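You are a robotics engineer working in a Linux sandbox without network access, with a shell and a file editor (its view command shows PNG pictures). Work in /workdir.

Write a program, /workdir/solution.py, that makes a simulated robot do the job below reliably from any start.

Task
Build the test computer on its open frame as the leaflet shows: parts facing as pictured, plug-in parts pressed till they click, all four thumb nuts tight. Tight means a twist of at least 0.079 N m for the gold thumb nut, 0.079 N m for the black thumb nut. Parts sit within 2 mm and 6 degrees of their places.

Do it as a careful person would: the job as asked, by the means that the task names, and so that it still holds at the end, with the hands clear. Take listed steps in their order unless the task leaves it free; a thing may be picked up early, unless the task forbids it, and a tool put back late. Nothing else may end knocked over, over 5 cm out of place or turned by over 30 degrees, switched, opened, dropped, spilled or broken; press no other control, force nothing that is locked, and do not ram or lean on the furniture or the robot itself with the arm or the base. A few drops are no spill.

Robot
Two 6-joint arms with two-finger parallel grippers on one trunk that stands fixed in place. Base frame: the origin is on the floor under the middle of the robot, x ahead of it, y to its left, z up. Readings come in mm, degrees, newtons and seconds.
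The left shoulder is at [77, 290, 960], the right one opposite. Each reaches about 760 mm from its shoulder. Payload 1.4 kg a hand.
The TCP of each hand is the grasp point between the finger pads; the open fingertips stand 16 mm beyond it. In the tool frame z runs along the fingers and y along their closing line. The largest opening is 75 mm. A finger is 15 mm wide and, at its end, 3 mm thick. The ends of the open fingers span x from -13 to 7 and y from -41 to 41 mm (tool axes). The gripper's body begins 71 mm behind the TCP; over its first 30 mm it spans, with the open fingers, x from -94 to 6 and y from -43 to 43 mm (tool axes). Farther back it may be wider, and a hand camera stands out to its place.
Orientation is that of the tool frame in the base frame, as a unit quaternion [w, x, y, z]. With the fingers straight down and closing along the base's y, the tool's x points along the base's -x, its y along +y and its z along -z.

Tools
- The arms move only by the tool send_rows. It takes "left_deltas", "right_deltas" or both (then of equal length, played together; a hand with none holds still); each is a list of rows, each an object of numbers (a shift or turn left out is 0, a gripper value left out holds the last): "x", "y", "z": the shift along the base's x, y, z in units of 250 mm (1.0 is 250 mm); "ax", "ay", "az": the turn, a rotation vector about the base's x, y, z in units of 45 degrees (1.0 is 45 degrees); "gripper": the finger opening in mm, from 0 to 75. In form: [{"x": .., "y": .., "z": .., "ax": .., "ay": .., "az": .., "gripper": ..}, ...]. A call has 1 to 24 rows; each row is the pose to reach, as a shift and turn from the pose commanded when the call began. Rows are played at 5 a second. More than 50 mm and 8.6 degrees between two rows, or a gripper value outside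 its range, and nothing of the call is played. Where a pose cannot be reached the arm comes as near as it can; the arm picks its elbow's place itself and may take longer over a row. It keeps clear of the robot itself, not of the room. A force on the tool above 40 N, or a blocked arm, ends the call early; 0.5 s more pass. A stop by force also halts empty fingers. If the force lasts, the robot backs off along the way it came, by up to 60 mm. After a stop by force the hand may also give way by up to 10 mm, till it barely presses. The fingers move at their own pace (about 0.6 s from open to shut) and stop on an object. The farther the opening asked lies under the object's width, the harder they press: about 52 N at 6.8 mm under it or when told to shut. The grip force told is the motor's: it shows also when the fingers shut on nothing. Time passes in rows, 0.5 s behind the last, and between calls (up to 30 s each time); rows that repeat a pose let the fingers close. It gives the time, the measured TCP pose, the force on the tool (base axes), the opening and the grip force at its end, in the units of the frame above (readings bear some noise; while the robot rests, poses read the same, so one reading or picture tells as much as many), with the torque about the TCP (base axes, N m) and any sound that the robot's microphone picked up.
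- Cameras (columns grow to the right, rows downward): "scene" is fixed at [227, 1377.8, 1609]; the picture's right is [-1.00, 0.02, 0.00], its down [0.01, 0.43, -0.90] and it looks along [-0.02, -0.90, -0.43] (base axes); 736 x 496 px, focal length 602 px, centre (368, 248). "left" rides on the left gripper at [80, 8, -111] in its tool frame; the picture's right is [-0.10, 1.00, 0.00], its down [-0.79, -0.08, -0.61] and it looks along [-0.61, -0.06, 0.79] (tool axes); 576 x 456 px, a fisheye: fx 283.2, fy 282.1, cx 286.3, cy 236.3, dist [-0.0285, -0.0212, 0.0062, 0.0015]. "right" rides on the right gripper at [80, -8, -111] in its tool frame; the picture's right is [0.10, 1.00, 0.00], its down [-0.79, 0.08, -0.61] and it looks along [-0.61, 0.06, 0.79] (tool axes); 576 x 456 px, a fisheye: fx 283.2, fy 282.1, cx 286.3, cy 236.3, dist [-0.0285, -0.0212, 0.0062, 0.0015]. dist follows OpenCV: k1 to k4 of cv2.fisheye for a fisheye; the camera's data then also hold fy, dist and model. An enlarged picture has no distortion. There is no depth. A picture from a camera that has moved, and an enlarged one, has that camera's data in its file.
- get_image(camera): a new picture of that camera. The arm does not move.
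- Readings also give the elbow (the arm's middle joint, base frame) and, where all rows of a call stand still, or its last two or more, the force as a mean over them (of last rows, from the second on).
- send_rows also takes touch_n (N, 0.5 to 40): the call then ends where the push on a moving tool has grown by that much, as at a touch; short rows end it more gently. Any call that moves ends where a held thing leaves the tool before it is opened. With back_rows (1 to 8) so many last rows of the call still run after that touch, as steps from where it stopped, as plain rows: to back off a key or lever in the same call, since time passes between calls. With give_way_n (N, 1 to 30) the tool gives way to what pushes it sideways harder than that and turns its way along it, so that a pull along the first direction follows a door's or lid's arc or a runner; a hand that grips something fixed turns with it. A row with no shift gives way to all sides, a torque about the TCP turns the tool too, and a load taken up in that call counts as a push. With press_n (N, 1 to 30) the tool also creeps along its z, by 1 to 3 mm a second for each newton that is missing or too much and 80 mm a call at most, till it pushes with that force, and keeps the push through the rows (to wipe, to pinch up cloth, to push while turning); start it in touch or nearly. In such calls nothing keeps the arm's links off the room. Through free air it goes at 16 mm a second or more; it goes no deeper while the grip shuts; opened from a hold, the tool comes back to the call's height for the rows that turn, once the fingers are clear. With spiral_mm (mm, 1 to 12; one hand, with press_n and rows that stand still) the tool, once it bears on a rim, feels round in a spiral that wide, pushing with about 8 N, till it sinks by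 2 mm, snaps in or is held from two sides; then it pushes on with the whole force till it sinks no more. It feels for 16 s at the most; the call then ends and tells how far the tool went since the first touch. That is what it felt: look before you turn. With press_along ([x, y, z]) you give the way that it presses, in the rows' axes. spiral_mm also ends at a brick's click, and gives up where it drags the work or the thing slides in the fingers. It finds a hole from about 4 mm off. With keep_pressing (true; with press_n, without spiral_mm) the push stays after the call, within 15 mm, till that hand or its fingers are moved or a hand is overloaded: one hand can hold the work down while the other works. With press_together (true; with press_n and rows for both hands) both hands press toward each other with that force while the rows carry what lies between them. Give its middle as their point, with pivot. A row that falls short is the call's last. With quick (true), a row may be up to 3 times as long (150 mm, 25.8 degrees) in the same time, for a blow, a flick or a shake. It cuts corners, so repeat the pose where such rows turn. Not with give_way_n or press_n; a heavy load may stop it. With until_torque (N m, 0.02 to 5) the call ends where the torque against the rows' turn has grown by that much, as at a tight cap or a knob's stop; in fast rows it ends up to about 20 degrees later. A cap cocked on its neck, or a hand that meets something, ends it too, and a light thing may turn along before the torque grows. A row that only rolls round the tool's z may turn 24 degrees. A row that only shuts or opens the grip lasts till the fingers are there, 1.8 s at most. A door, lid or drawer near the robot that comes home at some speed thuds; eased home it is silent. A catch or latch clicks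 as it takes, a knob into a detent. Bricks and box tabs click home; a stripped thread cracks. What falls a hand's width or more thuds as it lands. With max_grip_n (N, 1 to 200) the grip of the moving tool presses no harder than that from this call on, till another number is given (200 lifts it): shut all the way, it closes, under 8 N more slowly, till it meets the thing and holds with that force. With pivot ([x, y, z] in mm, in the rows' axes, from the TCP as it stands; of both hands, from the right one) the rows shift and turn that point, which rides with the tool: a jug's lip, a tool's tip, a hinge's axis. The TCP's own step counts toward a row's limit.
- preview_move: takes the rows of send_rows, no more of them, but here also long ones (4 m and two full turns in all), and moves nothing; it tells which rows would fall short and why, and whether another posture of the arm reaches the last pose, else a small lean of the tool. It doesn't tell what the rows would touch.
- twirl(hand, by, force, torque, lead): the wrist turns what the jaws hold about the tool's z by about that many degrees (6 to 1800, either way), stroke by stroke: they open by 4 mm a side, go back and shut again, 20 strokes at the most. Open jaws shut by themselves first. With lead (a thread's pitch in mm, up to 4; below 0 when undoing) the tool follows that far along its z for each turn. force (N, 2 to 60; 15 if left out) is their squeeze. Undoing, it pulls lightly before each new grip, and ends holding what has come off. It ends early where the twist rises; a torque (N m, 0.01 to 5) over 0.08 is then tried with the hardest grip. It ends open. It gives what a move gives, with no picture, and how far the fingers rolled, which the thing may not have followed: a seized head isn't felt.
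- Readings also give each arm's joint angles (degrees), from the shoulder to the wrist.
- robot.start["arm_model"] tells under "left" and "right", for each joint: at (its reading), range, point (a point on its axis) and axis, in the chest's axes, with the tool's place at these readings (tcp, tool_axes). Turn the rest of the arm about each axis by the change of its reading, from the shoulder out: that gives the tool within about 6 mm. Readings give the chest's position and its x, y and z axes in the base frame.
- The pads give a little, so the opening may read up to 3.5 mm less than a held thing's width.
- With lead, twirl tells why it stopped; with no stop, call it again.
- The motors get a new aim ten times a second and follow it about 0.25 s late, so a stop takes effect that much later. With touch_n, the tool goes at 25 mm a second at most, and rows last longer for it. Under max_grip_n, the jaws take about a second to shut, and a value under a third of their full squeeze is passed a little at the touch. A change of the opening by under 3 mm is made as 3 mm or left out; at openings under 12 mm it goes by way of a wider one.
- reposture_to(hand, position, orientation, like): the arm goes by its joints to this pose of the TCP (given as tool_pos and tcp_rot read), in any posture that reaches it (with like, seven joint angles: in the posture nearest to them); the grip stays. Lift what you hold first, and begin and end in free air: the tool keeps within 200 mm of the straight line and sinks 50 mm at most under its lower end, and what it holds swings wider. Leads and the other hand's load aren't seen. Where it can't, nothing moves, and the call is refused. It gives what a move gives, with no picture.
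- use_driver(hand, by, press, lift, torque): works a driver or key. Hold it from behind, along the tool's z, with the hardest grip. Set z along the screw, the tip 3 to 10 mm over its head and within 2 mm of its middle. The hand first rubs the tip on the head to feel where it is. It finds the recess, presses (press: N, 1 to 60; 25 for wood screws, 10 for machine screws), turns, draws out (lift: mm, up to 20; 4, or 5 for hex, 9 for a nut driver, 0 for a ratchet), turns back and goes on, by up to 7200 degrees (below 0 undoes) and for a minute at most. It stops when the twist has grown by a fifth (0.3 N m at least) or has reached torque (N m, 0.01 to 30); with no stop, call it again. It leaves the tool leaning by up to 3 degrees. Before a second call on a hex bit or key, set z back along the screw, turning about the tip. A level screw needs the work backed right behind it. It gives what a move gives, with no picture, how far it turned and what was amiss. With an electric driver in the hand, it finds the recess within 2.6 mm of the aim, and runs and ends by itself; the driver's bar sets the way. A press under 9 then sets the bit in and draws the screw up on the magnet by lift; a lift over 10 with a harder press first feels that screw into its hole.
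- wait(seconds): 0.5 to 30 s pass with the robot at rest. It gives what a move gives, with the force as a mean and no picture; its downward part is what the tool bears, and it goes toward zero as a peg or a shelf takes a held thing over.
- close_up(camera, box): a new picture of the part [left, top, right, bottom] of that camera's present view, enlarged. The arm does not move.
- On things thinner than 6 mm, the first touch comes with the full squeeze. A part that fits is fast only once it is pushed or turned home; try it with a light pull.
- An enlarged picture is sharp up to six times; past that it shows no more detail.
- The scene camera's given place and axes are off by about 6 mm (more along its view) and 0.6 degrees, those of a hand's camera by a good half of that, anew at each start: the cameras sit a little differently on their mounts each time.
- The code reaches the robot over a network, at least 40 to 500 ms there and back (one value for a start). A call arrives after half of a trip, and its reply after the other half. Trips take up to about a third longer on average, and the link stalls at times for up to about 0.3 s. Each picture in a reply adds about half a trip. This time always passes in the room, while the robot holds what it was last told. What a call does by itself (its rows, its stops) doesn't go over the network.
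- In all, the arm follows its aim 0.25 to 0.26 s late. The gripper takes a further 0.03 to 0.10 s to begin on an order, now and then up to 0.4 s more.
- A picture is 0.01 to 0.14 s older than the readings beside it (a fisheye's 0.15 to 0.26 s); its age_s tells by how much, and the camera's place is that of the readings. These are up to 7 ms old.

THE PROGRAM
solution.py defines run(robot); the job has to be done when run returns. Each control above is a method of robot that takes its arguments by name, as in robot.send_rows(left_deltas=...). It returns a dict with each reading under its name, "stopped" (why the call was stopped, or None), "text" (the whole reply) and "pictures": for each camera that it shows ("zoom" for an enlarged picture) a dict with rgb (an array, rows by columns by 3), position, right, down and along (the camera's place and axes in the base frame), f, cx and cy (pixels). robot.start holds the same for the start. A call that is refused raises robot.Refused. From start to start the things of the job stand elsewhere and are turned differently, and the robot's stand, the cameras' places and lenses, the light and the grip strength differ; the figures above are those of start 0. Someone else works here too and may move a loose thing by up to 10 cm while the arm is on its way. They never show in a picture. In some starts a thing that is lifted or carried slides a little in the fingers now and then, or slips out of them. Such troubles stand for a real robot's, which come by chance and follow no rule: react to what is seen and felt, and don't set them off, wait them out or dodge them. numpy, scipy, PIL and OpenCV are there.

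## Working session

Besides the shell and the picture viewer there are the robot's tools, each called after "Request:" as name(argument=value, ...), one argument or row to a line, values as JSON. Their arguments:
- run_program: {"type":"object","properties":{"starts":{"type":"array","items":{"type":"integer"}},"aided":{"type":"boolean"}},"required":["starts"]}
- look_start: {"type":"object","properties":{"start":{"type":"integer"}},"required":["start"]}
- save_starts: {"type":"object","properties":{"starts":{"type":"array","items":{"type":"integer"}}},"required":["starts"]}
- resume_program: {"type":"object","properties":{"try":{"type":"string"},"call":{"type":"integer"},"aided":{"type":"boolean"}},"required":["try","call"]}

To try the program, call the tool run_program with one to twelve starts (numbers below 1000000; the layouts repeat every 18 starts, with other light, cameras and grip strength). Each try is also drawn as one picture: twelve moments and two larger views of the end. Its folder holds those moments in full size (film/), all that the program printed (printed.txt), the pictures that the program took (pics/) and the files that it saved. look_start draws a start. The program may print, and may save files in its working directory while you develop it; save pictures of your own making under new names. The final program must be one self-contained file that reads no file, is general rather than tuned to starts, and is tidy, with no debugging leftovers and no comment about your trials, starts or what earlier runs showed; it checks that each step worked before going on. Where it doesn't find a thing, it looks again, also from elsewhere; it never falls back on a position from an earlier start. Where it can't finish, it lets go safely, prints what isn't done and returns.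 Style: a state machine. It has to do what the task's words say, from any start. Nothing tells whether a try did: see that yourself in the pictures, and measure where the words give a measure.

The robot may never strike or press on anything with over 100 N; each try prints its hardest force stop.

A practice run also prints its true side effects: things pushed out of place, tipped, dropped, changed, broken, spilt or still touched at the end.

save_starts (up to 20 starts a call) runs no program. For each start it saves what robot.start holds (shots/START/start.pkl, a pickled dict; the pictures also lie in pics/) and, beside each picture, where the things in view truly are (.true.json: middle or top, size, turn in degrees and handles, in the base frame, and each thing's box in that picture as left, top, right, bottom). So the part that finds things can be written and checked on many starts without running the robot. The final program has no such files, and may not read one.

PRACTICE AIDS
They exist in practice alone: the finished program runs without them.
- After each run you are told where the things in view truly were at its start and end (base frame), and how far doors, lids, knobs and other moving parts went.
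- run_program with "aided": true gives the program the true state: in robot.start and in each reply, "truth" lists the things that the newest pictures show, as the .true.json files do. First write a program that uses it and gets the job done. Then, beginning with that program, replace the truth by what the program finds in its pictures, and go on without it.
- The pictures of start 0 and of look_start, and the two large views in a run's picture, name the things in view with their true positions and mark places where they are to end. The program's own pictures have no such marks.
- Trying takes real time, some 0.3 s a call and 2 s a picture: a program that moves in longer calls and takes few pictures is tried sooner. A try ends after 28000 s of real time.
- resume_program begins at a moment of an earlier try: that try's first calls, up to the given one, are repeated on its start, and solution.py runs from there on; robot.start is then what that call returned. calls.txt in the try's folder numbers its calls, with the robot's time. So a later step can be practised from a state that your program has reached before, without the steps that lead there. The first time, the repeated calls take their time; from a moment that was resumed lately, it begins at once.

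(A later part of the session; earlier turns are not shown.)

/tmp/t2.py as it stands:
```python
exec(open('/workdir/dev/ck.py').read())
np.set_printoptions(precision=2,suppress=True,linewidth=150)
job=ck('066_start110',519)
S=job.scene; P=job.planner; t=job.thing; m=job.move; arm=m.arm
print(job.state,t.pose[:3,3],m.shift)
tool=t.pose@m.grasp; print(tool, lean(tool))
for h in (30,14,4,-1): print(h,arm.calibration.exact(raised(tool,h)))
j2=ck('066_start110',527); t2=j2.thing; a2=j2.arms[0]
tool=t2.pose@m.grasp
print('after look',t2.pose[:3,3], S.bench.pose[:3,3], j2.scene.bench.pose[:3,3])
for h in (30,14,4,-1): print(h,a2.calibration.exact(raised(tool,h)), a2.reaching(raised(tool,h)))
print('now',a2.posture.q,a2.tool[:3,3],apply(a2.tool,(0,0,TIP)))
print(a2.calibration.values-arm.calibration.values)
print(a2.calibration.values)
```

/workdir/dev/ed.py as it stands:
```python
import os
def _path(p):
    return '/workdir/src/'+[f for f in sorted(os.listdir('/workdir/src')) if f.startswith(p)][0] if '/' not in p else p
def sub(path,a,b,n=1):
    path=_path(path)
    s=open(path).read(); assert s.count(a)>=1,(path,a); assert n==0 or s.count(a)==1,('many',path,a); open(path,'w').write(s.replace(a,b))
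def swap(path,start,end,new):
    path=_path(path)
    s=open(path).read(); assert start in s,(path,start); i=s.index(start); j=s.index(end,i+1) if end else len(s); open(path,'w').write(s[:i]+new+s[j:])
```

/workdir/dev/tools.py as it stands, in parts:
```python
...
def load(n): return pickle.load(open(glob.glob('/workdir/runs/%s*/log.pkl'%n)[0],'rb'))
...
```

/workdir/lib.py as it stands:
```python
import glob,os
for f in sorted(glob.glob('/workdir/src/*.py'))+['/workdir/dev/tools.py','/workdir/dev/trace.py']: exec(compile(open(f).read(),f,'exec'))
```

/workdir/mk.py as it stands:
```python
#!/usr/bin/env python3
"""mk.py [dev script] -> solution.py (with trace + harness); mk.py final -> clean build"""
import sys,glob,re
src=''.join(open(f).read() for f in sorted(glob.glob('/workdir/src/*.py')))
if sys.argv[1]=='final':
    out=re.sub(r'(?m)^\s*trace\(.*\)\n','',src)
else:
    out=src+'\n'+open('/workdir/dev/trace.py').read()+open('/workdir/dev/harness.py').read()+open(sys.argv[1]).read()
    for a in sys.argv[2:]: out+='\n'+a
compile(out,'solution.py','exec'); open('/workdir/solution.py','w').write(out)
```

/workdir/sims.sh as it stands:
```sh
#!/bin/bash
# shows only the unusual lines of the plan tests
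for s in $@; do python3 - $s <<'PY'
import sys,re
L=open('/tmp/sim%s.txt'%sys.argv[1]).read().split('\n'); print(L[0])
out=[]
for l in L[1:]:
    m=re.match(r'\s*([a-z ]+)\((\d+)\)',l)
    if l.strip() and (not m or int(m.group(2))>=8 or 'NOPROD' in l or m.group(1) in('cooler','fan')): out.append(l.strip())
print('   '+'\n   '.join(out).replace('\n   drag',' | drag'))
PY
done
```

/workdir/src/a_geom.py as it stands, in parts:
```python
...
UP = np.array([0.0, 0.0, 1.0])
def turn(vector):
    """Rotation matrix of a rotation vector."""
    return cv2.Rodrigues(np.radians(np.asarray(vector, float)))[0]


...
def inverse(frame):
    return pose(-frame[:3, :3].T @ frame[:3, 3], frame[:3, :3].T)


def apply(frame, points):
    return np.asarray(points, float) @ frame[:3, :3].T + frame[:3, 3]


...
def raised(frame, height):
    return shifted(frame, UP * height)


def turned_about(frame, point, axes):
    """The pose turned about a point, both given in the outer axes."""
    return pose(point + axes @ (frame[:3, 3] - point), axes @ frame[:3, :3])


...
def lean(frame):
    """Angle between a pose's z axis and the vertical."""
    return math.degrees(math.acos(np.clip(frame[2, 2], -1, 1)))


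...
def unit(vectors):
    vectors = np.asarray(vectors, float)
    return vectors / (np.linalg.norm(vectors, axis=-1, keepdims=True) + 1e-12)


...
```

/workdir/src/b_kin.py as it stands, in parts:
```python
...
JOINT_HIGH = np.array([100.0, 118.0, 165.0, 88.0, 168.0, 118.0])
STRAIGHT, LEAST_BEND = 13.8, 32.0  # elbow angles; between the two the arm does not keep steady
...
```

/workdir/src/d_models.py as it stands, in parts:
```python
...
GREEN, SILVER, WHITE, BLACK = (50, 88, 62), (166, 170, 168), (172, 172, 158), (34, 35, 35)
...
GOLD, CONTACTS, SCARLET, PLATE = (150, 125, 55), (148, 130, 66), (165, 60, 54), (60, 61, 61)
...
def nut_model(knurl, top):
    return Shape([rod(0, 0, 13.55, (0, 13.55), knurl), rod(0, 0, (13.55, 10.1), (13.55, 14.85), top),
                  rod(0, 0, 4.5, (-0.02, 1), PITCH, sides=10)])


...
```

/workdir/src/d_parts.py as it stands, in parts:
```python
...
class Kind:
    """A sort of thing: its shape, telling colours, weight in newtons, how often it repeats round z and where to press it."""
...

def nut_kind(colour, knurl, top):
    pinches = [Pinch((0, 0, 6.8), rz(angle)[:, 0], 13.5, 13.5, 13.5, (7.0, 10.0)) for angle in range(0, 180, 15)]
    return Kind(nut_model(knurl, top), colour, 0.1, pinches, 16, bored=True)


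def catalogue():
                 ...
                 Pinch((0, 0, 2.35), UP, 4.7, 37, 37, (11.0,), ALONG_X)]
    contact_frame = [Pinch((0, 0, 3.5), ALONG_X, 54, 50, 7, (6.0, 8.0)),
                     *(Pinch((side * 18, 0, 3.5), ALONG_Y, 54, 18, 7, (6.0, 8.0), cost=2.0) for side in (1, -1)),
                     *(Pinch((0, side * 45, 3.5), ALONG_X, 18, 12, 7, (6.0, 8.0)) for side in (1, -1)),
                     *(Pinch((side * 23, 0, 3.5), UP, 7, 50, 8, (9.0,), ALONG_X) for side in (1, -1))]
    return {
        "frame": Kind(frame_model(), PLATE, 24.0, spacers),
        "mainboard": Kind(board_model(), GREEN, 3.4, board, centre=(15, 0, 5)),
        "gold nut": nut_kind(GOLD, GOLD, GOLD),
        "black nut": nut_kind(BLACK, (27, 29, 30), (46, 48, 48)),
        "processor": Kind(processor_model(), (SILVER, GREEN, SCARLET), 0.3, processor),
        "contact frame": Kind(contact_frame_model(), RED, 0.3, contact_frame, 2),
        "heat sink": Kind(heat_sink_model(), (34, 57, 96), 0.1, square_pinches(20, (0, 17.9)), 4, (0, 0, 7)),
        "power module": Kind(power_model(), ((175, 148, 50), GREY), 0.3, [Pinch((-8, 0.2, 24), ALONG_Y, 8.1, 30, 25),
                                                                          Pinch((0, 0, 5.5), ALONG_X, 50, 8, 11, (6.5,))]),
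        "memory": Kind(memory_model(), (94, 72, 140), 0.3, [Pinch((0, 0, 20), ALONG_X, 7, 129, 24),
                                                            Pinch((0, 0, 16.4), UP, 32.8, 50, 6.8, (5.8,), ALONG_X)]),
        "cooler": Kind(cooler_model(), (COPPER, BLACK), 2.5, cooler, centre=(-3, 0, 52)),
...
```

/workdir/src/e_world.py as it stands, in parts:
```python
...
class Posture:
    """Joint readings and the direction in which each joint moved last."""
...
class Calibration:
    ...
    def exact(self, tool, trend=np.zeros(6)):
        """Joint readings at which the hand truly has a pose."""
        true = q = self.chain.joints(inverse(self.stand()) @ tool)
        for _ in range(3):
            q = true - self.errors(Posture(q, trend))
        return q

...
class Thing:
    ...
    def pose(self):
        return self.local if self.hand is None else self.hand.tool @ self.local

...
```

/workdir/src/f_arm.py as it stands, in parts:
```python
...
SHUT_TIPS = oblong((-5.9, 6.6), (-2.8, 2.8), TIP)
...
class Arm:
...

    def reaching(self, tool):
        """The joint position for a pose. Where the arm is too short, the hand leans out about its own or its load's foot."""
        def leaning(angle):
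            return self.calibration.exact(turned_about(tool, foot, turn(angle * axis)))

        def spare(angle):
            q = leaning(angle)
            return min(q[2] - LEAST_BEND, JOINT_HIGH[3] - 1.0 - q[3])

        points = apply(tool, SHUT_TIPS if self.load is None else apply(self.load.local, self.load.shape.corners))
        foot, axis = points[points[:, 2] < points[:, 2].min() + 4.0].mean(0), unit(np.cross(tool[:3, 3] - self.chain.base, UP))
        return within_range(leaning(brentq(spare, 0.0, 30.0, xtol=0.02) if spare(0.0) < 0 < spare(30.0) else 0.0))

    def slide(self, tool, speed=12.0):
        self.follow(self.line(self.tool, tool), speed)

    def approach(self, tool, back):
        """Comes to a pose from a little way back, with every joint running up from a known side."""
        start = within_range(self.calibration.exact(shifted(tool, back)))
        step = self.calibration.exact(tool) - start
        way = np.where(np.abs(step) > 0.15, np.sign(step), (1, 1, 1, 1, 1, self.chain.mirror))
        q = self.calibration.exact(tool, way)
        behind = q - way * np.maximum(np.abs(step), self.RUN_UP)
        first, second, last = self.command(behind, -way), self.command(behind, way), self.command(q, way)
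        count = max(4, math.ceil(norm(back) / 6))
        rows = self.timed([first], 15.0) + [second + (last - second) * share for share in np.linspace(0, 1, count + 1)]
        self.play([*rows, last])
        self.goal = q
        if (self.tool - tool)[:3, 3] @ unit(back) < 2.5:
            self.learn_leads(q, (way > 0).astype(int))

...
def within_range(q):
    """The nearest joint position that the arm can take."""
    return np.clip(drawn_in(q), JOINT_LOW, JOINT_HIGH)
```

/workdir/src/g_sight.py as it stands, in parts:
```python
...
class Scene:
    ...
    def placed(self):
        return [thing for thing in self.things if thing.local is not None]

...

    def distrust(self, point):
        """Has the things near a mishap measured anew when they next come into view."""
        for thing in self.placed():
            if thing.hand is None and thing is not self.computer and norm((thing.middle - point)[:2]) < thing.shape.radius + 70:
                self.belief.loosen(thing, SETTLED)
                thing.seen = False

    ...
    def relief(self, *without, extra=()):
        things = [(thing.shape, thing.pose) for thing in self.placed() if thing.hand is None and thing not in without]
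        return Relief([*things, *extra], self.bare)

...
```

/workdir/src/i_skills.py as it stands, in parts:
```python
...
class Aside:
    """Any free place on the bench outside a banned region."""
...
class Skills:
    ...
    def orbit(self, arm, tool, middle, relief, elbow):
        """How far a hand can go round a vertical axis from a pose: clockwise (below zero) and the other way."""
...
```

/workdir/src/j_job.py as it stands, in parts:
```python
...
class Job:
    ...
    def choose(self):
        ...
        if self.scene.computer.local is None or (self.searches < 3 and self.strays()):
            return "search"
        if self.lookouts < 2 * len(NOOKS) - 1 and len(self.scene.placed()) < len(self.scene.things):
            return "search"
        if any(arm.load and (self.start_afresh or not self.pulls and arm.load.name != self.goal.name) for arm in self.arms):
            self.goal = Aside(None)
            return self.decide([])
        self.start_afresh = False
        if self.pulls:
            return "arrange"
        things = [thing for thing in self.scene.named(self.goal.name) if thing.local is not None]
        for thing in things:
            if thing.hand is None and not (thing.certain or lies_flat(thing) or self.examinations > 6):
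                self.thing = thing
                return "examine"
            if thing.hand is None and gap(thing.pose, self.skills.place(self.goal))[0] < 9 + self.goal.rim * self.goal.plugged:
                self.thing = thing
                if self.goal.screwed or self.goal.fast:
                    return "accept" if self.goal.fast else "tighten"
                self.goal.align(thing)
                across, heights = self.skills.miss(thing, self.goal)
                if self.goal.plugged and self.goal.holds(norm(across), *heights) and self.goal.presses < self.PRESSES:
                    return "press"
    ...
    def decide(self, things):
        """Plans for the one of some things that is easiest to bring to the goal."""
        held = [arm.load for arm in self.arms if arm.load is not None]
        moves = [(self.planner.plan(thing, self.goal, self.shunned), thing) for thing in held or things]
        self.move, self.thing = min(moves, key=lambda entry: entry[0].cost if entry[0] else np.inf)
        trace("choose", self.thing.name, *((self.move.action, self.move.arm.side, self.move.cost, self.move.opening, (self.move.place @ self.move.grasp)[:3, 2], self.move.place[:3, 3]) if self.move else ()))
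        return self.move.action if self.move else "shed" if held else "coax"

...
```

```bash
cd /workdir; cat > /tmp/e3.py <<'EOF'
exec(open('/workdir/dev/ed.py').read())
swap('f_arm',"    def reaching(self, tool):","    def slide(self","""    def reaching(self, tool, way=np.zeros(6)):
        \"\"\"The joint position for a pose. Where the arm is too short, the hand leans out about its own or its load's foot.\"\"\"
        def leaning(angle):
            return self.calibration.exact(turned_about(tool, foot, turn(angle * axis)), way)

        def spare(angle):
            q = leaning(angle)
            return min(q[2] - LEAST_BEND, JOINT_HIGH[3] - 1.0 - q[3])

        points = apply(tool, SHUT_TIPS if self.load is None else apply(self.load.local, self.load.shape.corners))
        foot, axis = points[points[:, 2] < points[:, 2].min() + 4.0].mean(0), unit(np.cross(tool[:3, 3] - self.chain.base, UP))
        most = np.clip(lean(tool) - 114.0, 0.0, 30.0)
        return within_range(leaning(brentq(spare, 0.0, most, xtol=0.02) if spare(0.0) < 0 < spare(most) else 0.0))

""")
sub('f_arm',"        step = self.calibration.exact(tool) - start\n","        step = self.reaching(tool) - start\n")
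sub('f_arm',"        q = self.calibration.exact(tool, way)\n","        q = self.reaching(tool, way)\n")
sub('j_job',"""        if self.pulls:
            return "arrange"
""","""        if self.pulls:
            return "arrange"
        litter = [thing for thing in self.scene.litter() if thing.name != self.goal.name]
        if litter and self.troubles < 4 and not any(arm.load for arm in self.arms):
            self.goal = Aside(None)
            return self.decide(litter)
""")
sub('g_sight',"""    def distrust(self, point):""","""    def litter(self):
        \"\"\"The parts that lie on the computer without being fitted.\"\"\"
        return [thing for thing in self.placed() if thing is not self.computer and thing.hand is None
                and np.all(np.abs(apply(inverse(self.computer.pose), thing.middle)[:2]) < (98, 118))]

    def distrust(self, point):""")
EOF
python3 /tmp/e3.py; cat >> /tmp/t2.py <<'EOF'
for h in (30,14,4,-1):
    q=a2.reaching(raised(tool,h)); T=a2.calibration.tool(Posture(q,np.zeros(6))); print(h,(T-raised(tool,h))[:3,3],lean(T))
EOF
python3 /tmp/t2.py | tail -4; grep -n "self.goal" src/j_job.py | cut -c1-150 | head -60
```

```text
30 [-0.32  0.04 -0.34] 114.81603352717273
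14 [-4.35  0.56  1.86] 116.17941722638055
4 [-5.37  0.69  2.75] 116.14836426336906
-1 [-5.86  0.75  3.51] 116.11143630885108
15:        self.goal = self.thing = self.move = self.hand = self.berth = self.failed = None
42:        self.goal = self.steps[0]
47:        if any(arm.load and (self.start_afresh or not self.pulls and arm.load.name != self.goal.name) for arm in self.arms):
48:            self.goal = Aside(None)
53:        litter = [thing for thing in self.scene.litter() if thing.name != self.goal.name]
55:            self.goal = Aside(None)
57:        things = [thing for thing in self.scene.named(self.goal.name) if thing.local is not None]
62:            if thing.hand is None and gap(thing.pose, self.skills.place(self.goal))[0] < 9 + self.goal.rim * self.goal.plugged:
64:                if self.goal.screwed or self.goal.fast:
65:                    return "accept" if self.goal.fast else "tighten"
66:                self.goal.align(thing)
67:                across, heights = self.skills.miss(thing, self.goal)
68:                if self.goal.plugged and self.goal.holds(norm(across), *heights) and self.goal.presses < self.PRESSES:
88:        moves = [(self.planner.plan(thing, self.goal, self.shunned), thing) for thing in held or things]
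102:                self.goal = Aside(Relief([(lane, pose()), *self.planner.reserved()]))
120:            raise Trouble(f"no {self.goal.name} is to be seen")
188:        if isinstance(self.goal, Aside):
190:        self.goal.local, self.hand = inverse(self.scene.computer.pose) @ self.move.place, self.move.arm
191:        if self.goal.screwed:
192:            self.skills.fasten(self.move, self.goal)
194:        self.goal.presses = 0
195:        self.skills.fit(self.move, self.goal)
199:        self.hand = self.skills.tighten(self.thing, self.goal)
204:        seat = self.goal
224:        self.goal.presses += 1
225:        self.move = self.planner.plan(self.thing, self.goal)
228:            self.skills.refit(self.move, self.thing, self.goal)
235:            self.hand = self.skills.press(self.thing, self.goal)
237:            self.goal.presses += 1
```

```bash
cd /workdir; export OMP_NUM_THREADS=1; (python3 dev/sim.py 0 > /tmp/sim0.txt 2>&1 &) ; (python3 dev/sim.py 9 > /tmp/sim9.txt 2>&1 &) ; sed -n 560,790p src/i_skills.py; grep -n "orbit" src/*.py | cut -c1-170
```

```text
    def fit(self, move, seat):
        """Sets a held part into its place, presses it till it clicks if it is to, and lets go of it."""
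        arm, thing = move.arm, move.arm.load
        self.carry_to(arm, thing, seat)
        arm.clicked = False
        if not any(self.insert(arm, thing, seat, radius) for radius in (1.5, 2.0, 2.0, 2.5, 3.0)):
            raise Trouble(f"the {thing.name} does not go into its place")
        self.leave(move, seat)

    def refit(self, move, thing, seat):
        """Takes a new hold of a part that stands high in its socket, and presses it again."""
        if self.take(move, thing):
            move.arm.clicked = False
            self.lower(move.arm, thing, seat, -1.5)
            self.press_home(move.arm, thing, seat)
            self.leave(move, seat)

    def leave(self, move, seat):
        arm, thing = move.arm, move.arm.load
        self.let_go(arm, move.opening)
        self.retire(arm, thing, seat, self.headroom(thing, inverse(thing.pose) @ arm.tool))

    def retire(self, arm, thing, seat, height):
        """Draws a hand back from a part, which is fast if it has clicked and not popped out again."""
        seat.fast = seat.plugged and arm.clicked
        self.expect(thing, seat)
        self.withdraw(arm, height)
        seat.fast &= arm.clicked

    def expect(self, thing, seat):
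        """Takes a part that has been let go of to stand in its socket, where one with a narrow foot may lean."""
        height, feet = 0.3 * seat.rim * (seat.plugged and not seat.fast), thing.shape.feet
        leaning = np.clip(140.0 / np.ptp(feet, axis=0)[1::-1], 1.0, 1.0 if seat.fast else 4.0)
        about_foot = lever(shifted(self.place(seat), self.place(seat)[:3, :3] @ feet.mean(0)), apply(self.place(seat), thing.shape.middle))
        doubt = about_foot @ variances((0.4, 0.4, 1.0 + 0.5 * height, *leaning, 0.7)) @ about_foot.T
        thing.put_on(self.scene.computer, raised(seat.local, height), doubt)

    def press(self, thing, seat):
        """Sets a part that stands in its socket upright under the fingertips, and presses it until it clicks."""
        arm, touch, opening, point = self.planner.prod(thing, self.place(seat), seat.presses)

        def leaning():
            return shifted(self.place(seat) @ touch, apply(thing.pose - self.place(seat), point))

        self.make_way(arm)
        self.go(arm, raised(leaning(), 25.0))
        self.sight_in(arm, thing, seat)
        across, heights = self.miss(thing, seat)
        if not seat.holds(norm(across), *heights):
            return arm
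        arm.grip(opening)
        upright, tips, way = self.place(seat) @ touch, apply(inverse(touch), point), -unit(self.place(seat)[:3, :3] @ point)
        self.settle(arm, lambda: raised(leaning(), 3.0), 8.0 * UP)
        arm.clicked = False
        arm.slide(raised(leaning(), -1.0), 2.5)
        with contextlib.suppress(Trouble):
            arm.push(arm.tool, -5.0 * UP, tips)
            arm.haul(arm.line(arm.tool, raised(upright, (arm.tool - upright)[2, 3])), 5.0 * way, tips)
        with contextlib.suppress(Trouble):
            self.force_home(arm, thing, seat, upright, tips, way)
        arm.push(arm.tool, np.zeros(3), tips, 3)
        self.retire(arm, thing, seat, 25.0)
        return arm

    def force_home(self, arm, thing, seat, upright, tips, way):
        """Pushes ever harder with the fingertips until there is a click. If the part leans away, the next try allows for that."""
        axes, narrow = self.place(seat)[:3, :3], np.ptp(thing.shape.feet, axis=0)[:2].argmin()
        across, along = axes[:, narrow], axes[:, 1 - narrow]
        way = way + seat.slant * across

        def drift():
            return (arm.tool - upright)[:3, 3] @ across

        def righted():
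            roll = turn_of(arm.tool[:3, :3] @ upright[:3, :3].T) @ along
            return shifted(turned_about(arm.tool, arm.tool[:3, 3], turn(-roll * along)), -drift() * across)

        with contextlib.suppress(Trouble):
            for force in np.unique(np.minimum((14, 21, 27, 31, 35), arm.strength(arm.posture.q, tips, way))):
                arm.push(righted(), force * way, tips)
                trace("press", force, drift(), (arm.tool - upright)[:3, 3], turn_of(arm.tool @ inverse(upright)), arm.force, arm.heard)
                if arm.clicked or abs(drift()) > 5.0 + 0.12 * force + seat.presses:
                    seat.slant -= 0.05 * np.sign(drift())
                    return
        if not arm.clicked:
            arm.thrust(righted(), min(44.0 + 6.0 * seat.presses, 58.0) * (way + (0, 0, 0.06, -0.06)[seat.presses % 4] * along), tips)

    def settle(self, arm, target, back):
        """Comes to a pose again and again until the hand is close to it."""
        for attempt in range(4):
            arm.approach(target(), back)
            if norm((arm.tool - target())[:2, 3]) < 1.2 + 0.3 * attempt:
                return

    # ---- thumb nuts

    def orbit(self, arm, tool, middle, relief, elbow):
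        """How far a hand can go round a vertical axis from a pose: clockwise (below zero) and the other way."""
        angles = np.arange(-240, 241, 10)
        tools = np.array([turned_about(tool, middle, rz(angle)) for angle in angles])
        q = arm.calibration.roughly(tools)
        free = (leeway(q) > 3) & np.isfinite(self.planner.reach_costs(arm, tools, relief)) & (q[:, 2] > elbow)
        free &= (relief.room(tools, np.full(len(tools), 15.0)) >= 0) & (np.abs(q[:, 5] - q[24, 5]) < np.abs(angles) + 60)
        return angles[(angles <= 0) & ~free].max(initial=-250) + 10, angles[(angles >= 0) & ~free].min(initial=250) - 10

    def start_nut(self, arm, thing, seat):
        """Gets a held nut onto its stud and turns it until it holds against a light pull."""
        for radius in (1.5, 2.0, 2.0, 2.5, 3.0):
            self.feel_in(arm, thing, seat, radius)
            start, middle = arm.tool, thing.pose[:3, 3]
            angle = np.clip(self.orbit(arm, raised(start, 6.0), middle, self.scene.relief(), 25)[0], -120, -40)
            arm.spin(start, angle, 7.0, -4.0 * UP, middle)
            low = self.miss(thing, seat)[1].max()
            arm.push(arm.tool, 6.5 * UP, np.zeros(3))
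            high = self.miss(thing, seat)[1].max()
            trace("start nut", angle, low, high, arm.force, arm.opening)
            self.check_hold(arm)
            if high < low + 4.5:
                return
            self.withdraw(arm, 12.0)
            arm.spin(arm.tool, -angle, 12.0)
        raise Trouble(f"the {thing.name} does not catch its thread")

    def strokes(self, arm, thing, seat):
        """The worth of the handiest stroke round a nut's place, the hand's pose at its end and its angle."""
        middle, relief, options = self.place(seat)[:3, 3], self.scene.relief(thing), []
        way = middle - arm.chain.base
        for pitch, swing in itertools.product((0, 10, 20, 30, 40), (0, 45, -45)):
            axes = hand_axes(math.degrees(math.atan2(way[1], way[0])) + swing, pitch)
            tool = pose(middle + UP * (seat.early + 3.0 + 0.4 * (pitch > 0)) - axes @ (0.1 * pitch, 0.0, TIP - 3.0), axes)
            first, last = self.orbit(arm, tool, middle, relief, 38)
            options.append((last - first - 1.5 * pitch - 200 * (last - first < 40), turned_about(tool, middle, rz(first)), last - first))
        return max(options, key=lambda option: option[0])

    def fasten(self, move, seat):
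        """Starts a held nut on its stud and lets go of it."""
        arm, thing = move.arm, move.arm.load
        self.carry_to(arm, thing, seat)
        seat.snug, seat.turned = False, 0.0
        self.start_nut(arm, thing, seat)
        self.ease(arm)
        self.let_go(arm, 21.0)
        self.withdraw(arm, 18.0)

    def tighten(self, thing, seat):
        """Turns a started nut stroke by stroke until the wrist feels it tight, and once more in a short stroke."""
        def worth(option):
            return option[1] + 90 * (gap(option[0].tool, thing.pose)[0] < 60)

        thing.put_on(self.scene.computer, raised(seat.local, 3.0), variances((0.3, 0.3, 2.0, 0.5, 0.5, 1.0)))
        arm, _, end, angle = max(((arm, *self.strokes(arm, thing, seat)) for arm in self.arms), key=worth)
        trace("strokes", arm.side, end[2, 2], angle)
        if angle < 30:
            raise Trouble(f"no hand can go round the {thing.name}")
        end = self.stand_round(arm, thing, seat, end)
        middle = self.place(seat)[:3, 3]
        for _ in range(math.ceil(3400 / angle)):
            stroke, snug = min(angle, 70) if seat.snug else angle, seat.snug
            arm.spin(end, stroke, 22.0, middle=middle, opening=21.0)
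            seat.turned, held = seat.turned + stroke, False
            with contextlib.suppress(Trouble):
                arm.spin(turned_about(end, middle, rz(stroke)), -stroke, 18.0, middle=middle, opening=0.0)
                held = arm.holds(thing.width)
            lag, torque = arm.chain.mirror * (arm.posture.q[5] - arm.aim[5]), -arm.moment @ arm.tool[:3, 2]
            trace("stroke", held, seat.turned, lag, torque, arm.opening, (arm.tool - end)[:3, 3], arm.heard)
            seat.snug = lag > 1.15 or lag > 0.8 and torque > 0.1 if held else seat.turned > 1700
            if snug and seat.snug:
                seat.fast = True
                arm.grip(21.0)
                self.expect(thing, seat)
                self.withdraw(arm, 25.0)
                return arm
            if not held:
                arm.grip(21.0)
                raise Trouble(f"the fingers have slipped off the {thing.name}")
        raise Trouble(f"the {thing.name} does not get tight")

    def stand_round(self, arm, thing, seat, tool):
        """Brings the open fingers round a nut on its stud."""
        local = inverse(self.place(seat)) @ tool
        if gap(arm.tool, thing.pose)[0] < 60 and not seat.turned:
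            arm.follow([arm.calibration.exact(raised(tool, 18.0))])
        else:
            self.make_way(arm)
            self.go(arm, raised(tool, 30.0))
            if not self.sight_in(arm, thing, seat):
                seat.snug = False
                thing.forget()
                raise Trouble(f"the {thing.name} has left its stud")
        tool = self.place(seat) @ local
        if abs(arm.opening - 21.0) > 3:
            arm.grip(21.0)
        arm.approach(raised(tool, 9.0), 9.0 * UP)
        arm.slide(tool, 3.0)
        return tool

    def inspect(self, arm, thing, seat):
        """Looks at a part that has been let go of. Gives its sideways error and its least and greatest height over its place."""
        arm.grip(75)
        if not self.sight_in(arm, thing, seat):
            return np.inf, np.inf, np.inf
        across, heights = self.miss(thing, seat)
        trace("inspect", across, heights.min(), heights.max())
        return norm(across), *heights

    def join(self, thing, seat):
        """Makes a fitted part one with the computer."""
        self.scene.fitted[seat] = thing
        self.scene.things.remove(thing)
        thing.local = None
        self.reshape()

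    def reshape(self):
        scene = self.scene
        parts = [(thing.shape, seat.local) for seat, thing in scene.fitted.items()]
        scene.computer.shape = joined([(scene.kinds["frame"].shape, pose()), *parts])
        scene.computer.kind = Kind(scene.computer.shape, GREEN, 0.0, rests=[pose()])

    def press_again(self, seat):
        """Presses a part that has been fitted once more."""
        thing, seat.fast = self.scene.fitted.pop(seat), False
        self.scene.things.append(thing)
        self.reshape()
        self.expect(thing, seat)
        try:
            self.press(thing, seat)
        finally:
            self.join(thing, seat)
src/i_skills.py:657:    def orbit(self, arm, tool, middle, relief, elbow):
src/i_skills.py:671:            angle = np.clip(self.orbit(arm, raised(start, 6.0), middle, self.scene.relief(), 25)[0], -120, -40)
src/i_skills.py:691:            first, last = self.orbit(arm, tool, middle, relief, 38)
```

```bash
cd /workdir; cat > /tmp/e4.py <<'EOF'
exec(open('/workdir/dev/ed.py').read())
sub('i_skills',"def orbit(self, arm, tool, middle, relief, elbow):","def orbit(self, arm, tool, middle, relief, elbow=LEAST_BEND):")
sub('i_skills',"middle, self.scene.relief(), 25)[0]","middle, self.scene.relief())[0]")
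sub('d_parts',"def nut_kind(colour, knurl, top):","def nut_kind(shape, colour):")
sub('d_parts',"Kind(nut_model(knurl, top), colour, 0.1","Kind(shape, colour, 0.1")
sub('d_parts',"nut_kind(GOLD, GOLD, GOLD)","nut_kind(nut_model(GOLD, GOLD), GOLD)")
sub('d_parts',"nut_kind(BLACK, (27, 29, 30), (46, 48, 48))","nut_kind(nut_model((27, 29, 30), (46, 48, 48)), BLACK)")
EOF
sleep 75; ./sims.sh 0 9 | cut -c1-220; python3 /tmp/e4.py; cat dev/go.py; cat q.sh
```

```text
L0 68s frame@[433. 154.]
   button(9): pick w16 r0/70 down@470,-150 l90 r0/77 draw65
   contact frame(8): pick w18 l20/120 SEAT l0/100 gap7
   black nut(10): pick w14 l30/44 SEAT l30/108 gap7 stroke240 tilt0
   power module(10): pick w8 r30/134 SEAT r30/65 gap7 19N prod l5/84o0=34N
   cooler(43): pick w37 l71/42 over l-60/131 -> w36 r-60/141 SEAT r45/63 gap7 13N prod l5/81o0=34N tip@-131,-654 h90 flip-90 r20/85
   fan(24): pick w25 r45/151 over r46/95 -> w25 l-34/93 SEAT l-15/72 gap7 34N prod l5/91o0=37N
   button(20): pick w16 l45/60 down@460,360 l21 l-24/82
   drive(9): pick w7 r15/75 SEAT r15/46 gap7 23N prod l10/61o0=28N
   card(26): pick w17 r60/137 over r36/93 -> w17 l-45/86 SEAT l-15/57 gap7 35N prod l0/93o50=37N

   
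OPT={}
import re
def start_number():
    m=re.search(r'start(\d+)',os.getcwd()); print('cwd',os.getcwd()); return int(m.group(1)) if m else -1
DROPS={}; RNG=np.random.default_rng(5); JOB=[None]
_carry=Skills.carry_to
def _carry_to(K,arm,thing,seat):
    if thing.name not in DROPS: return _carry(K,arm,thing,seat)
    if DROPS[thing.name]>0:
        DROPS[thing.name]-=1; K.make_way(arm)
        q=within_range(arm.calibration.exact(K.place(seat)@pose((0,0,seat.rim+16))@inverse(thing.local)))
        rows=arm.timed(arm.commands(K.planner.way(arm,q)),30.); k=RNG.integers(1,max(2,int(.6*len(rows))))
        arm.play(rows[:k]); p=thing.middle
        arm.play(rows[k:k+2]+rows[k+1:k+2],min(75.,arm.opening+14)); arm.goal=arm.posture.q.copy()
        raise Trouble('DROP %s at %s'%(thing.name,p.round()))
    if not OPT.get('only') or thing.name=='mainboard': return _carry(K,arm,thing,seat)
    job=JOB[0]; print('RECOVERED',thing.name); job.steps[:]=[s for s in job.steps if s.name!=thing.name]
    job.troubles,job.searches,job.coaxings,job.shunned=-1,0,0,[]
    K.lay_down(arm); raise Trouble('next')
Skills.carry_to=_carry_to
ALL={'mainboard':1,'gold nut':2,'processor':2,'contact frame':2,'heat sink':2,'black nut':1,'power module':1,'memory':2,'cooler':1,'fan':1,'button':1,'drive':2,'card':2}
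def run(robot):
    start_number()
    if 'at' in OPT:
        robot,job=restore(robot,*(which(robot,OPT['at']) if isinstance(OPT['at'],list) else OPT['at'])); fresh(job)
        if 'state' in OPT: job.state=OPT['state']
        if 'prep' in OPT: OPT['prep'](job)
    else:
        robot=Proxy(robot); job=Job(robot)
    JOB[0]=job
    if 'per' in OPT:
        job.advance(); OPT.update(OPT['per'](job.scene.bench.pose[:2,3],job.scene.computer))
    DROPS.update(OPT.get('drops',{}))
    drive(robot,job,until=OPT.get('until'),stop_on_trouble=OPT.get('stop',False),skip=OPT.get('skip',()),patience=OPT.get('patience',99),cap=OPT.get('cap',5400))
#!/bin/bash
for r in $@; do echo "#### $r  (swinging $(grep -c swinging runs/$r/printed.txt))"; grep -E "^Trouble|GIVING|^coax|Not |^dragged|^shoved|^drawn|^tipped|heard: (pop|thud|crack)|checkpoint.*(accept|shed|search|press|press_again|refit) |TIME CAP|^END|Error|^hole.* 0\.[0-6][0-9]* [-0-9.]*$" runs/$r/printed.txt | sed 's/; the commanded pose is now the measured one//; s/== checkpoint //; s/ real=[0-9]*//' | awk '{k=$2" "$3" "$4; if($2=="search"){n++; next}; if(n){printf "(%d searches) ",n; n=0}; if($2=="accept"||$2=="press"||$2=="press_again"||$2=="refit") printf "%s; ", $0; else print "\n  " $0}' | grep -v '^$' | cut -c1-420; echo; done
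```

```bash
cd /workdir; sleep 15; ./sims.sh 9 | cut -c1-200; tail -3 /tmp/sim9.txt | cut -c1-200; grep -n "button" /tmp/sim0.txt | cut -c1-200; ./mk.py dev/go.py "OPT.update(patience=8,cap=6300)"; python3 -c "
import ast;ast.parse(open('solution.py').read())"; rm -rf old/ctx30; cp -r src old/ctx30
```

```text
   
5:  button(9): pick w16 r0/70 down@470,-150 l90 r0/77 draw65 
20:  button(20): pick w16 l45/60 down@460,360 l21 l-24/82 
21:  button(3): pick w16 l0/93 SEAT l0/86 gap7 36N prod l0/87o0=36N 
```

```bash
cd /workdir; ps aux | grep sim.py | head -3; ls -la /tmp/sim9.txt; sleep 30; cat /tmp/sim9.txt | cut -c1-200
```

```text
agent     7348  0.0  0.0   4320  2680 ?        S    13:50   0:00 grep sim.py
-rw-r--r-- 1 agent agent 0 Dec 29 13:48 /tmp/sim9.txt
L9 127s frame@[501.  75.]

  heat sink(2): pick w20 l0/69 down@450,430 l0 l0/89 
  button(8): pick w16 l0/67 down@490,409 l90 l0/76 draw65 draw65 draw35 
  mainboard(8): pick w27 l15/54 SEAT l15/70 gap7 
  gold nut(11): pick w14 l30/115 SEAT l30/56 gap7 stroke130 tilt40 
  gold nut(4): pick w14 l15/62 SEAT l15/99 gap7 stroke240 tilt0 
  processor(8): pick w40 l15/96 SEAT l15/62 gap5 
  contact frame(6): pick w54 l15/90 SEAT l15/61 gap5 
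  heat sink(11): pick w20 l30/120 SEAT l30/69 gap3 17N prod l10/51o0=19N 
  black nut(8): pick w14 l30/88 SEAT l30/66 gap7 stroke130 tilt30 
  black nut(7): pick w14 l30/71 SEAT l30/94 gap7 stroke230 tilt0 
  power module(17): pick w8 r15/104 down@439,-70 l0 r15/84 
  power module(3): pick w8 l15/55 SEAT l15/86 gap7 31N prod l5/65o0=32N 
  memory(23): pick w7 r45/90 SEAT r45/57 gap3 13N prod l5/54o0=26N 
  memory(27): pick w7 r45/93 SEAT r45/48 gap3 12N prod l5/59o0=27N 
  cooler(46): pick w37 l60/35 over l-62/91 -> w36 r-61/79 SEAT r45/66 gap7 15N prod l15/54o0=23N 
  shove fan at [  5.  50. -16.] by [ 32. -20.] turn 0 r-45/66 c-26 
  drag fan [ 10. -30.] o20 r45/53 
  shove fan at [  4.   6. -53.] by [  0. -20.] turn 0 r45/46 c-14 
  drag fan [ -5. -35.] o20 r45/52 
  drag fan [-30. -30.] o20 r45/65 
  drag fan [-45. -15.] o0 r-30/51 
  drag fan [-125.    0.] o0 r-30/60 
  drag fan [-100.    4.] o54 r15/64 tip@-167,-654 h90 flip-90 r20/63 
  fan(34): pick w25 r45/150 over r46/85 -> w25 l56/83 [choose 8s] SEAT l45/107 gap7 13N prod l10/52o0=26N 
  button(21): pick w16 l-15/65 down@450,320 l21 l54/149 
  button(3): pick w16 l0/100 SEAT l0/98 gap7 38N prod l0/98o0=38N [choose 9s] 
  drive(22): pick w7 r60/126 [choose 9s] over r36/80 -> w7 l-45/70 SEAT l-15/58 gap7 34N prod l5/70o0=34N 
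  card(83): pick w17 r45/90 over r-76/93 -> w17 l-69/111 over l73/97 -> w17 r-71/94 SEAT r60/35 gap7 13N prod l20/50o0=15N
```

Request:
run_program(
  starts=[126,128,129,130,131,134,135,136,137,140,141,142],
)

```text
start 126: the program ran to its end; ended at 2478 s after 990 calls; force stops 0; side effects: none; picture: runs/067_start126/film.png
truly, at the start (base frame, mm): open test frame middle [518.0, 145.0, 756.0], turned -87.0 degrees; bare mainboard middle [565.0, 395.0, 776.0], turned -90.0 degrees; desktop processor middle [410.0, 455.0, 758.0], turned -95.0 degrees; contact frame middle [436.0, 363.0, 757.0], turned -90.0 degrees; gold thumb nut middle [363.0, 226.0, 747.0], turned -22.0 degrees; black thumb nut middle [397.0, -7.0, 747.0], turned 172.0 degrees; purple memory module middle [399.0, -110.0, 760.0], turned -90.0 degrees; gold thumb nut middle [361.0, -50.0, 747.0], turned 178.0 degrees; black thumb nut middle [647.0, 142.0, 747.0], turned -165.0 degrees; purple memory module middle [440.0, -110.0, 760.0], turned -90.0 degrees; chipset heat sink middle [366.0, 99.0, 749.0], turned 111.0 degrees; start button module middle [358.0, 32.0, 748.0], turned 87.0 degrees; plug-in power module middle [420.0, -227.0, 763.0], turned -90.0 degrees; tower cooler middle [720.0, -120.0, 767.0], turned 80.0 degrees; cooler fan middle [432.0, -299.0, 755.0], turned -7.0 degrees; slim graphics card middle [565.0, -230.0, 783.0], turned -90.0 degrees
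truly, at the end (base frame, mm): open test frame middle [460.0, 126.0, 756.0], turned -90.0 degrees; bare mainboard middle [460.0, 146.0, 777.0], turned -90.0 degrees; desktop processor middle [476.0, 134.0, 768.0], turned -90.0 degrees; contact frame middle [475.0, 134.0, 772.0], turned -90.0 degrees; gold thumb nut middle [381.0, 224.0, 770.0], turned 160.0 degrees; black thumb nut middle [476.0, 176.0, 783.0], turned -143.0 degrees; purple memory module middle [416.0, 146.0, 781.0], turned -90.0 degrees; gold thumb nut middle [382.0, 68.0, 770.0], turned -121.0 degrees; purple memory module middle [397.0, 146.0, 781.0], turned -90.0 degrees; chipset heat sink middle [447.0, 199.0, 774.0], turned 0.0 degrees; start button module middle [399.0, 27.0, 762.0], turned -90.0 degrees; plug-in power module middle [456.0, 71.0, 784.0], turned -90.0 degrees; tower cooler middle [460.0, 134.0, 824.0], turned -89.0 degrees; cooler fan middle [442.0, 134.0, 840.0], turned -90.0 degrees; slim graphics card middle [476.0, 230.0, 804.0], turned -90.0 degrees; test drive middle [496.0, 25.0, 803.0], turned -90.0 degrees
.1]
271 meas frame         ok  q0.67 s0.58 c0.78 n186 su1.1 tw[ 0.  -0.4  0.2  0.  -0.  -0. ] @[441.9 138.2 740.5]
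272 meas card          ok  q0.66 s0.75 c0.59 n187 su0.8 tw[-0.   0.3 -0.3  0.4 -0.2  0. ] @[461.5 233.9 773. ]
hover [ 3.73 -0.81] 9.09 10.03 [ 0.01 -0.18  0.08  0.75  0.07 -0.13]
hover [1.29 0.4 ] 10.35 10.72 [ 0.03 -0.08 -0.1   0.43 -0.04  0.17]
hover [ 1.32 -0.28] 11.07 11.6 [ 0.1   0.22 -0.48  0.64  0.18  0.02]
lower [-0.15  0.93] [8.09 8.23] [ 2.3 -0.7  0.3] 
bear 4.0 [1.13 1.35] [2.23 2.26] [-0.1 -0.1 -1.7] 
lower [0.16 1.27] [1.63 1.84] [ 0.6 -0.1 -1.4] 
bear 6.0 [0.93 1.11] [0.85 1.22] [-1.   0.8  3.6] 
bear 12.0 [2.61 1.8 ] [-0.8  -0.08] [ 1.6  0.5 10.3] 
bear 18.0 [2.38 2.64] [-2.45 -1.74] [-1.  -0.2 15.1] 
bear 23.0 [2.93 2.82] [-3.3 -2.6] [ 2.  -0.2 20.7] 
bear 27.0 [3.3  2.79] [-4.59 -3.87] [ 1.1  0.3 24.2] 
== checkpoint 969 check card t=2428 real=3778
273 meas frame         ok  q0.58 s0.57 c0.59 n244 su1.3 tw[-0.5  0.4  0.7  0.1  0.1  0.1] @[441.3 139.  741. ]
274 meas card          ok  q0.45 s0.44 c0.45 n618 su2.1 tw[ 0.3  4.8 -1.  -7.5  0.1 -0.4] @[457.9 234.4 766.6]
275 meas frame         ok  q0.62 s0.54 c0.72 n199 su1.1 tw[ 0.1 -0.3  0.3  0.   0.  -0.1] @[442.  138.3 740.6]
276 meas card          ok  q0.61 s0.64 c0.58 n195 su0.9 tw[ 0.3  0.  -0.5  0.1  0.1 -0. ] @[458.  234.5 766.2]
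inspect [ 0.21 -0.42] 2.38 2.98
== checkpoint 972 press card t=2430 real=3784
277 meas frame         ok  q0.58 s0.63 c0.54 n160 su1.4 tw[-0.3  0.5 -0.  -0.  -0.  -0. ] @[441.7 139.  740.3]
278 meas card          ok  q0.50 s0.49 c0.51 n611 su1.4 tw[ 0.2 -0.2 -0.5 -0.2  0.1  0.1] @[458.1 234.2 765.8]
press 14.0 -1.25 [-0.34 -1.25  0.62] [-0.34  0.31  0.29] [-0.3  1.6 10.8] 
press 21.0 -1.82 [-0.12 -1.82 -0.96] [-0.57  0.58  0.29] [ 0.2  1.8 17.9] 
press 27.0 -2.08 [-1.5  -2.09 -3.04] [-0.56  1.06  0.29] [ 0.   3.8 24.2] 
press 31.0 -2.16 [-2.39 -2.17 -5.46] [-0.55  1.38  0.21] [ 1.3  3.8 27.7] 
   #985 send_rows ['heard: snap'] None []
press 33.06 -2.65 [-3.18 -2.65 -9.27] [-0.53  1.7   0.37] [-2.2  3.4 28.4] heard: snap
== checkpoint 987 check card t=2470 real=3845
279 meas frame         ok  q0.60 s0.62 c0.59 n147 su1.0 tw[-0.5 -0.4  0.3 -0.1  0.  -0. ] @[441.3 138.1 740.6]
280 meas card          ok  q0.54 s0.53 c0.54 n614 su1.5 tw[ 0.3 -0.7  0.   0.2 -0.1  0.1] @[458.  234.1 763.5]
inspect [ 0.39 -0.48] 0.09 0.29
== checkpoint 989 accept card t=2471 real=3848
== checkpoint 989 finish card t=2471 real=3848
END calls 990 t 2477.6 real 3852 cpu 291

start 128: the program ran to its end; ended at 2724 s after 1096 calls; force stops 1, the hardest at 46 N; side effects: none; picture: runs/067_start128/film.png
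truly, at the start (base frame, mm): open test frame middle [622.0, 2.0, 756.0], turned -107.0 degrees; bare mainboard middle [615.0, 245.0, 776.0], turned -90.0 degrees; desktop processor middle [465.0, 305.0, 758.0], turned -90.0 degrees; contact frame middle [465.0, 215.0, 759.0], turned -90.0 degrees; gold thumb nut middle [474.0, 399.0, 747.0], turned 77.0 degrees; black thumb nut middle [765.0, 193.0, 747.0], turned -139.0 degrees; purple memory module middle [449.0, -260.0, 760.0], turned -90.0 degrees; gold thumb nut middle [433.0, -66.0, 747.0], turned -87.0 degrees; black thumb nut middle [409.0, 111.0, 747.0], turned 18.0 degrees; purple memory module middle [490.0, -260.0, 760.0], turned -90.0 degrees; chipset heat sink middle [461.0, -30.0, 749.0], turned 79.0 degrees; start button module middle [434.0, 31.0, 748.0], turned -67.0 degrees; plug-in power module middle [470.0, -377.0, 763.0], turned -90.0 degrees; tower cooler middle [480.0, -462.0, 767.0], turned -88.0 degrees; cooler fan middle [552.0, -230.0, 784.0], turned -90.0 degrees; slim graphics card middle [615.0, -380.0, 783.0], turned -90.0 degrees
truly, at the end (base frame, mm): open test frame middle [489.0, 6.0, 756.0], turned -90.0 degrees; bare mainboard middle [489.0, 26.0, 777.0], turned -90.0 degrees; contact frame middle [505.0, 14.0, 772.0], turned -89.0 degrees; gold thumb nut middle [411.0, -53.0, 770.0], turned -96.0 degrees; black thumb nut middle [505.0, -28.0, 783.0], turned 167.0 degrees; purple memory module middle [426.0, 26.0, 781.0], turned -90.0 degrees; gold thumb nut middle [410.0, 103.0, 770.0], turned -122.0 degrees; purple memory module middle [445.0, 26.0, 781.0], turned -90.0 degrees; chipset heat sink middle [476.0, 79.0, 774.0], turned -90.0 degrees; start button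 module middle [427.0, -94.0, 762.0], turned -180.0 degrees; plug-in power module middle [485.0, -50.0, 784.0], turned -90.0 degrees; tower cooler middle [489.0, 14.0, 824.0], turned -90.0 degrees; cooler fan middle [471.0, 14.0, 840.0], turned -90.0 degrees; slim graphics card middle [505.0, 109.0, 804.0], turned -90.0 degrees; test drive middle [524.0, -95.0, 803.0], turned -90.0 degrees; yellow power lead middle [628.0, -570.0, 743.0]
84 meas frame         ok  q0.54 s0.55 c0.53 n98 su1.9 tw[-0.1  0.7  0.2 -0.1 -0.1  0.1] @[489.9  27.2 740.7]
285 meas card          ok  q0.54 s0.56 c0.53 n623 su1.4 tw[-0.   0.2  0.5 -0.1  0.   0. ] @[505.7 122.6 765.9]
inspect [ 0.18 -0.7 ] 0.34 3.73
== checkpoint 1058 press card t=2640 real=4284
286 meas frame         ok  q0.64 s0.63 c0.66 n205 su0.5 tw[-0.7  0.1 -0.2  0.   0.1 -0. ] @[489.   26.9 740.3]
287 meas card          ok  q0.50 s0.57 c0.43 n598 su1.0 tw[ 0.1  0.2  0.2 -0.   0.   0. ] @[505.8 122.6 765.9]
press 14.0 1.23 [2.27 1.24 1.52] [ 0.24 -0.71  0.71] [-1.8  2.1 15. ] 
press 21.0 1.29 [1.68 1.3  1.17] [ 0.47 -0.8   0.73] [-1.9  3.2 20.8] 
press 27.0 1.74 [-0.76  1.74 -1.03] [ 0.73 -0.58  0.58] [-0.9  5.4 26.8] 
press 30.15 2.05 [-2.1   2.04 -5.51] [ 0.82 -0.35  0.59] [-2.9  4.7 29.5] 
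   #1072 send_rows [] stopped in row 3 (left hand): the force on the tool passed its limit at 46 N (the readings are from after the stop); the commanded pose is now the measured one []
== checkpoint 1075 check card t=2686 real=4352
swinging [ 0.02  0.26 -0.48  0.28  0.08 -0.03]
288 meas frame         ok  q0.61 s0.62 c0.61 n189 su3.4 tw[-1.4 -2.2 -0.  -0.1  0.1 -0.3] @[488.2  24.4 740.5]
289 meas card          ok  q0.50 s0.56 c0.45 n580 su1.8 tw[-0.8  3.8 -1.2 -5.8 -1.6 -0. ] @[505.5 122.5 766.2]
inspect [ 0.18 -0.01] 1.37 3.8
== checkpoint 1078 press card t=2688 real=4356
swinging [ 0.04  0.36 -0.72  0.48  0.11  0.08]
290 meas frame         ok  q0.64 s0.62 c0.66 n198 su2.8 tw[ 1.   1.3  0.4  0.1 -0.1  0.2] @[490.7  27.9 740.9]
291 meas card          ok  q0.51 s0.57 c0.46 n617 su0.9 tw[ 0.1  0.3 -0.2 -0.1  0.   0. ] @[505.7 122.9 765.9]
press 14.0 -1.12 [ 1.1  -1.12  1.87] [ 0.13 -0.19 -0.17] [-0.3  1.2 12.5] 
press 21.0 -0.97 [-0.15 -0.97  1.22] [ 0.19 -0.45 -0.17] [-0.5  3.7 21.8] 
press 27.0 -0.61 [-2.31 -0.62 -0.56] [ 0.28 -0.22 -0.34] [-2.6  4.8 26.4] 
   #1090 send_rows ['heard: snap'] None []
press 30.21 0.31 [-3.76  0.29 -5.  ] [ 0.54  0.16 -0.26] [-0.3  4.  28.8] heard: snap
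== checkpoint 1092 check card t=2717 real=4406
swinging [-0.01  0.33 -0.59  0.32  0.   -0.09]
292 meas frame         ok  q0.63 s0.60 c0.67 n182 su2.0 tw[-0.8 -1.5  0.2 -0.2  0.  -0.1] @[488.8  25.  740.7]
293 meas card          ok  q0.48 s0.56 c0.42 n611 su0.9 tw[ 0.5 -0.   0.7 -0.1  0.3 -0.2] @[505.6 122.5 764.4]
inspect [ 0.2  -0.16] 0.37 0.84
== checkpoint 1095 accept card t=2718 real=4409
== checkpoint 1095 finish card t=2718 real=4410
END calls 1096 t 2723.8 real 4413 cpu 271

start 129: the program ran to its end; ended at 4163 s after 1730 calls; force stops 5, the hardest at 53 N; side effects: none; picture: runs/067_start129/film.png
truly, at the start (base frame, mm): open test frame middle [595.0, 135.0, 756.0], turned -90.0 degrees; bare mainboard middle [615.0, 395.0, 776.0], turned -90.0 degrees; desktop processor middle [465.0, 455.0, 758.0], turned -90.0 degrees; contact frame middle [482.0, 361.0, 758.0], turned -87.0 degrees; gold thumb nut middle [419.0, 259.0, 747.0], turned -172.0 degrees; black thumb nut middle [475.0, 539.0, 747.0], turned -17.0 degrees; purple memory module middle [449.0, -110.0, 760.0], turned -90.0 degrees; gold thumb nut middle [407.0, 345.0, 747.0], turned 113.0 degrees; black thumb nut middle [456.0, 192.0, 747.0], turned -5.0 degrees; purple memory module middle [490.0, -110.0, 760.0], turned -90.0 degrees; chipset heat sink middle [456.0, 107.0, 749.0], turned -180.0 degrees; start button module middle [748.0, 275.0, 748.0], turned -97.0 degrees; plug-in power module middle [470.0, -227.0, 763.0], turned -90.0 degrees; tower cooler middle [547.0, -327.0, 767.0], turned 19.0 degrees; cooler fan middle [397.0, -178.0, 754.0], turned 84.0 degrees; slim graphics card middle [615.0, -230.0, 783.0], turned -90.0 degrees
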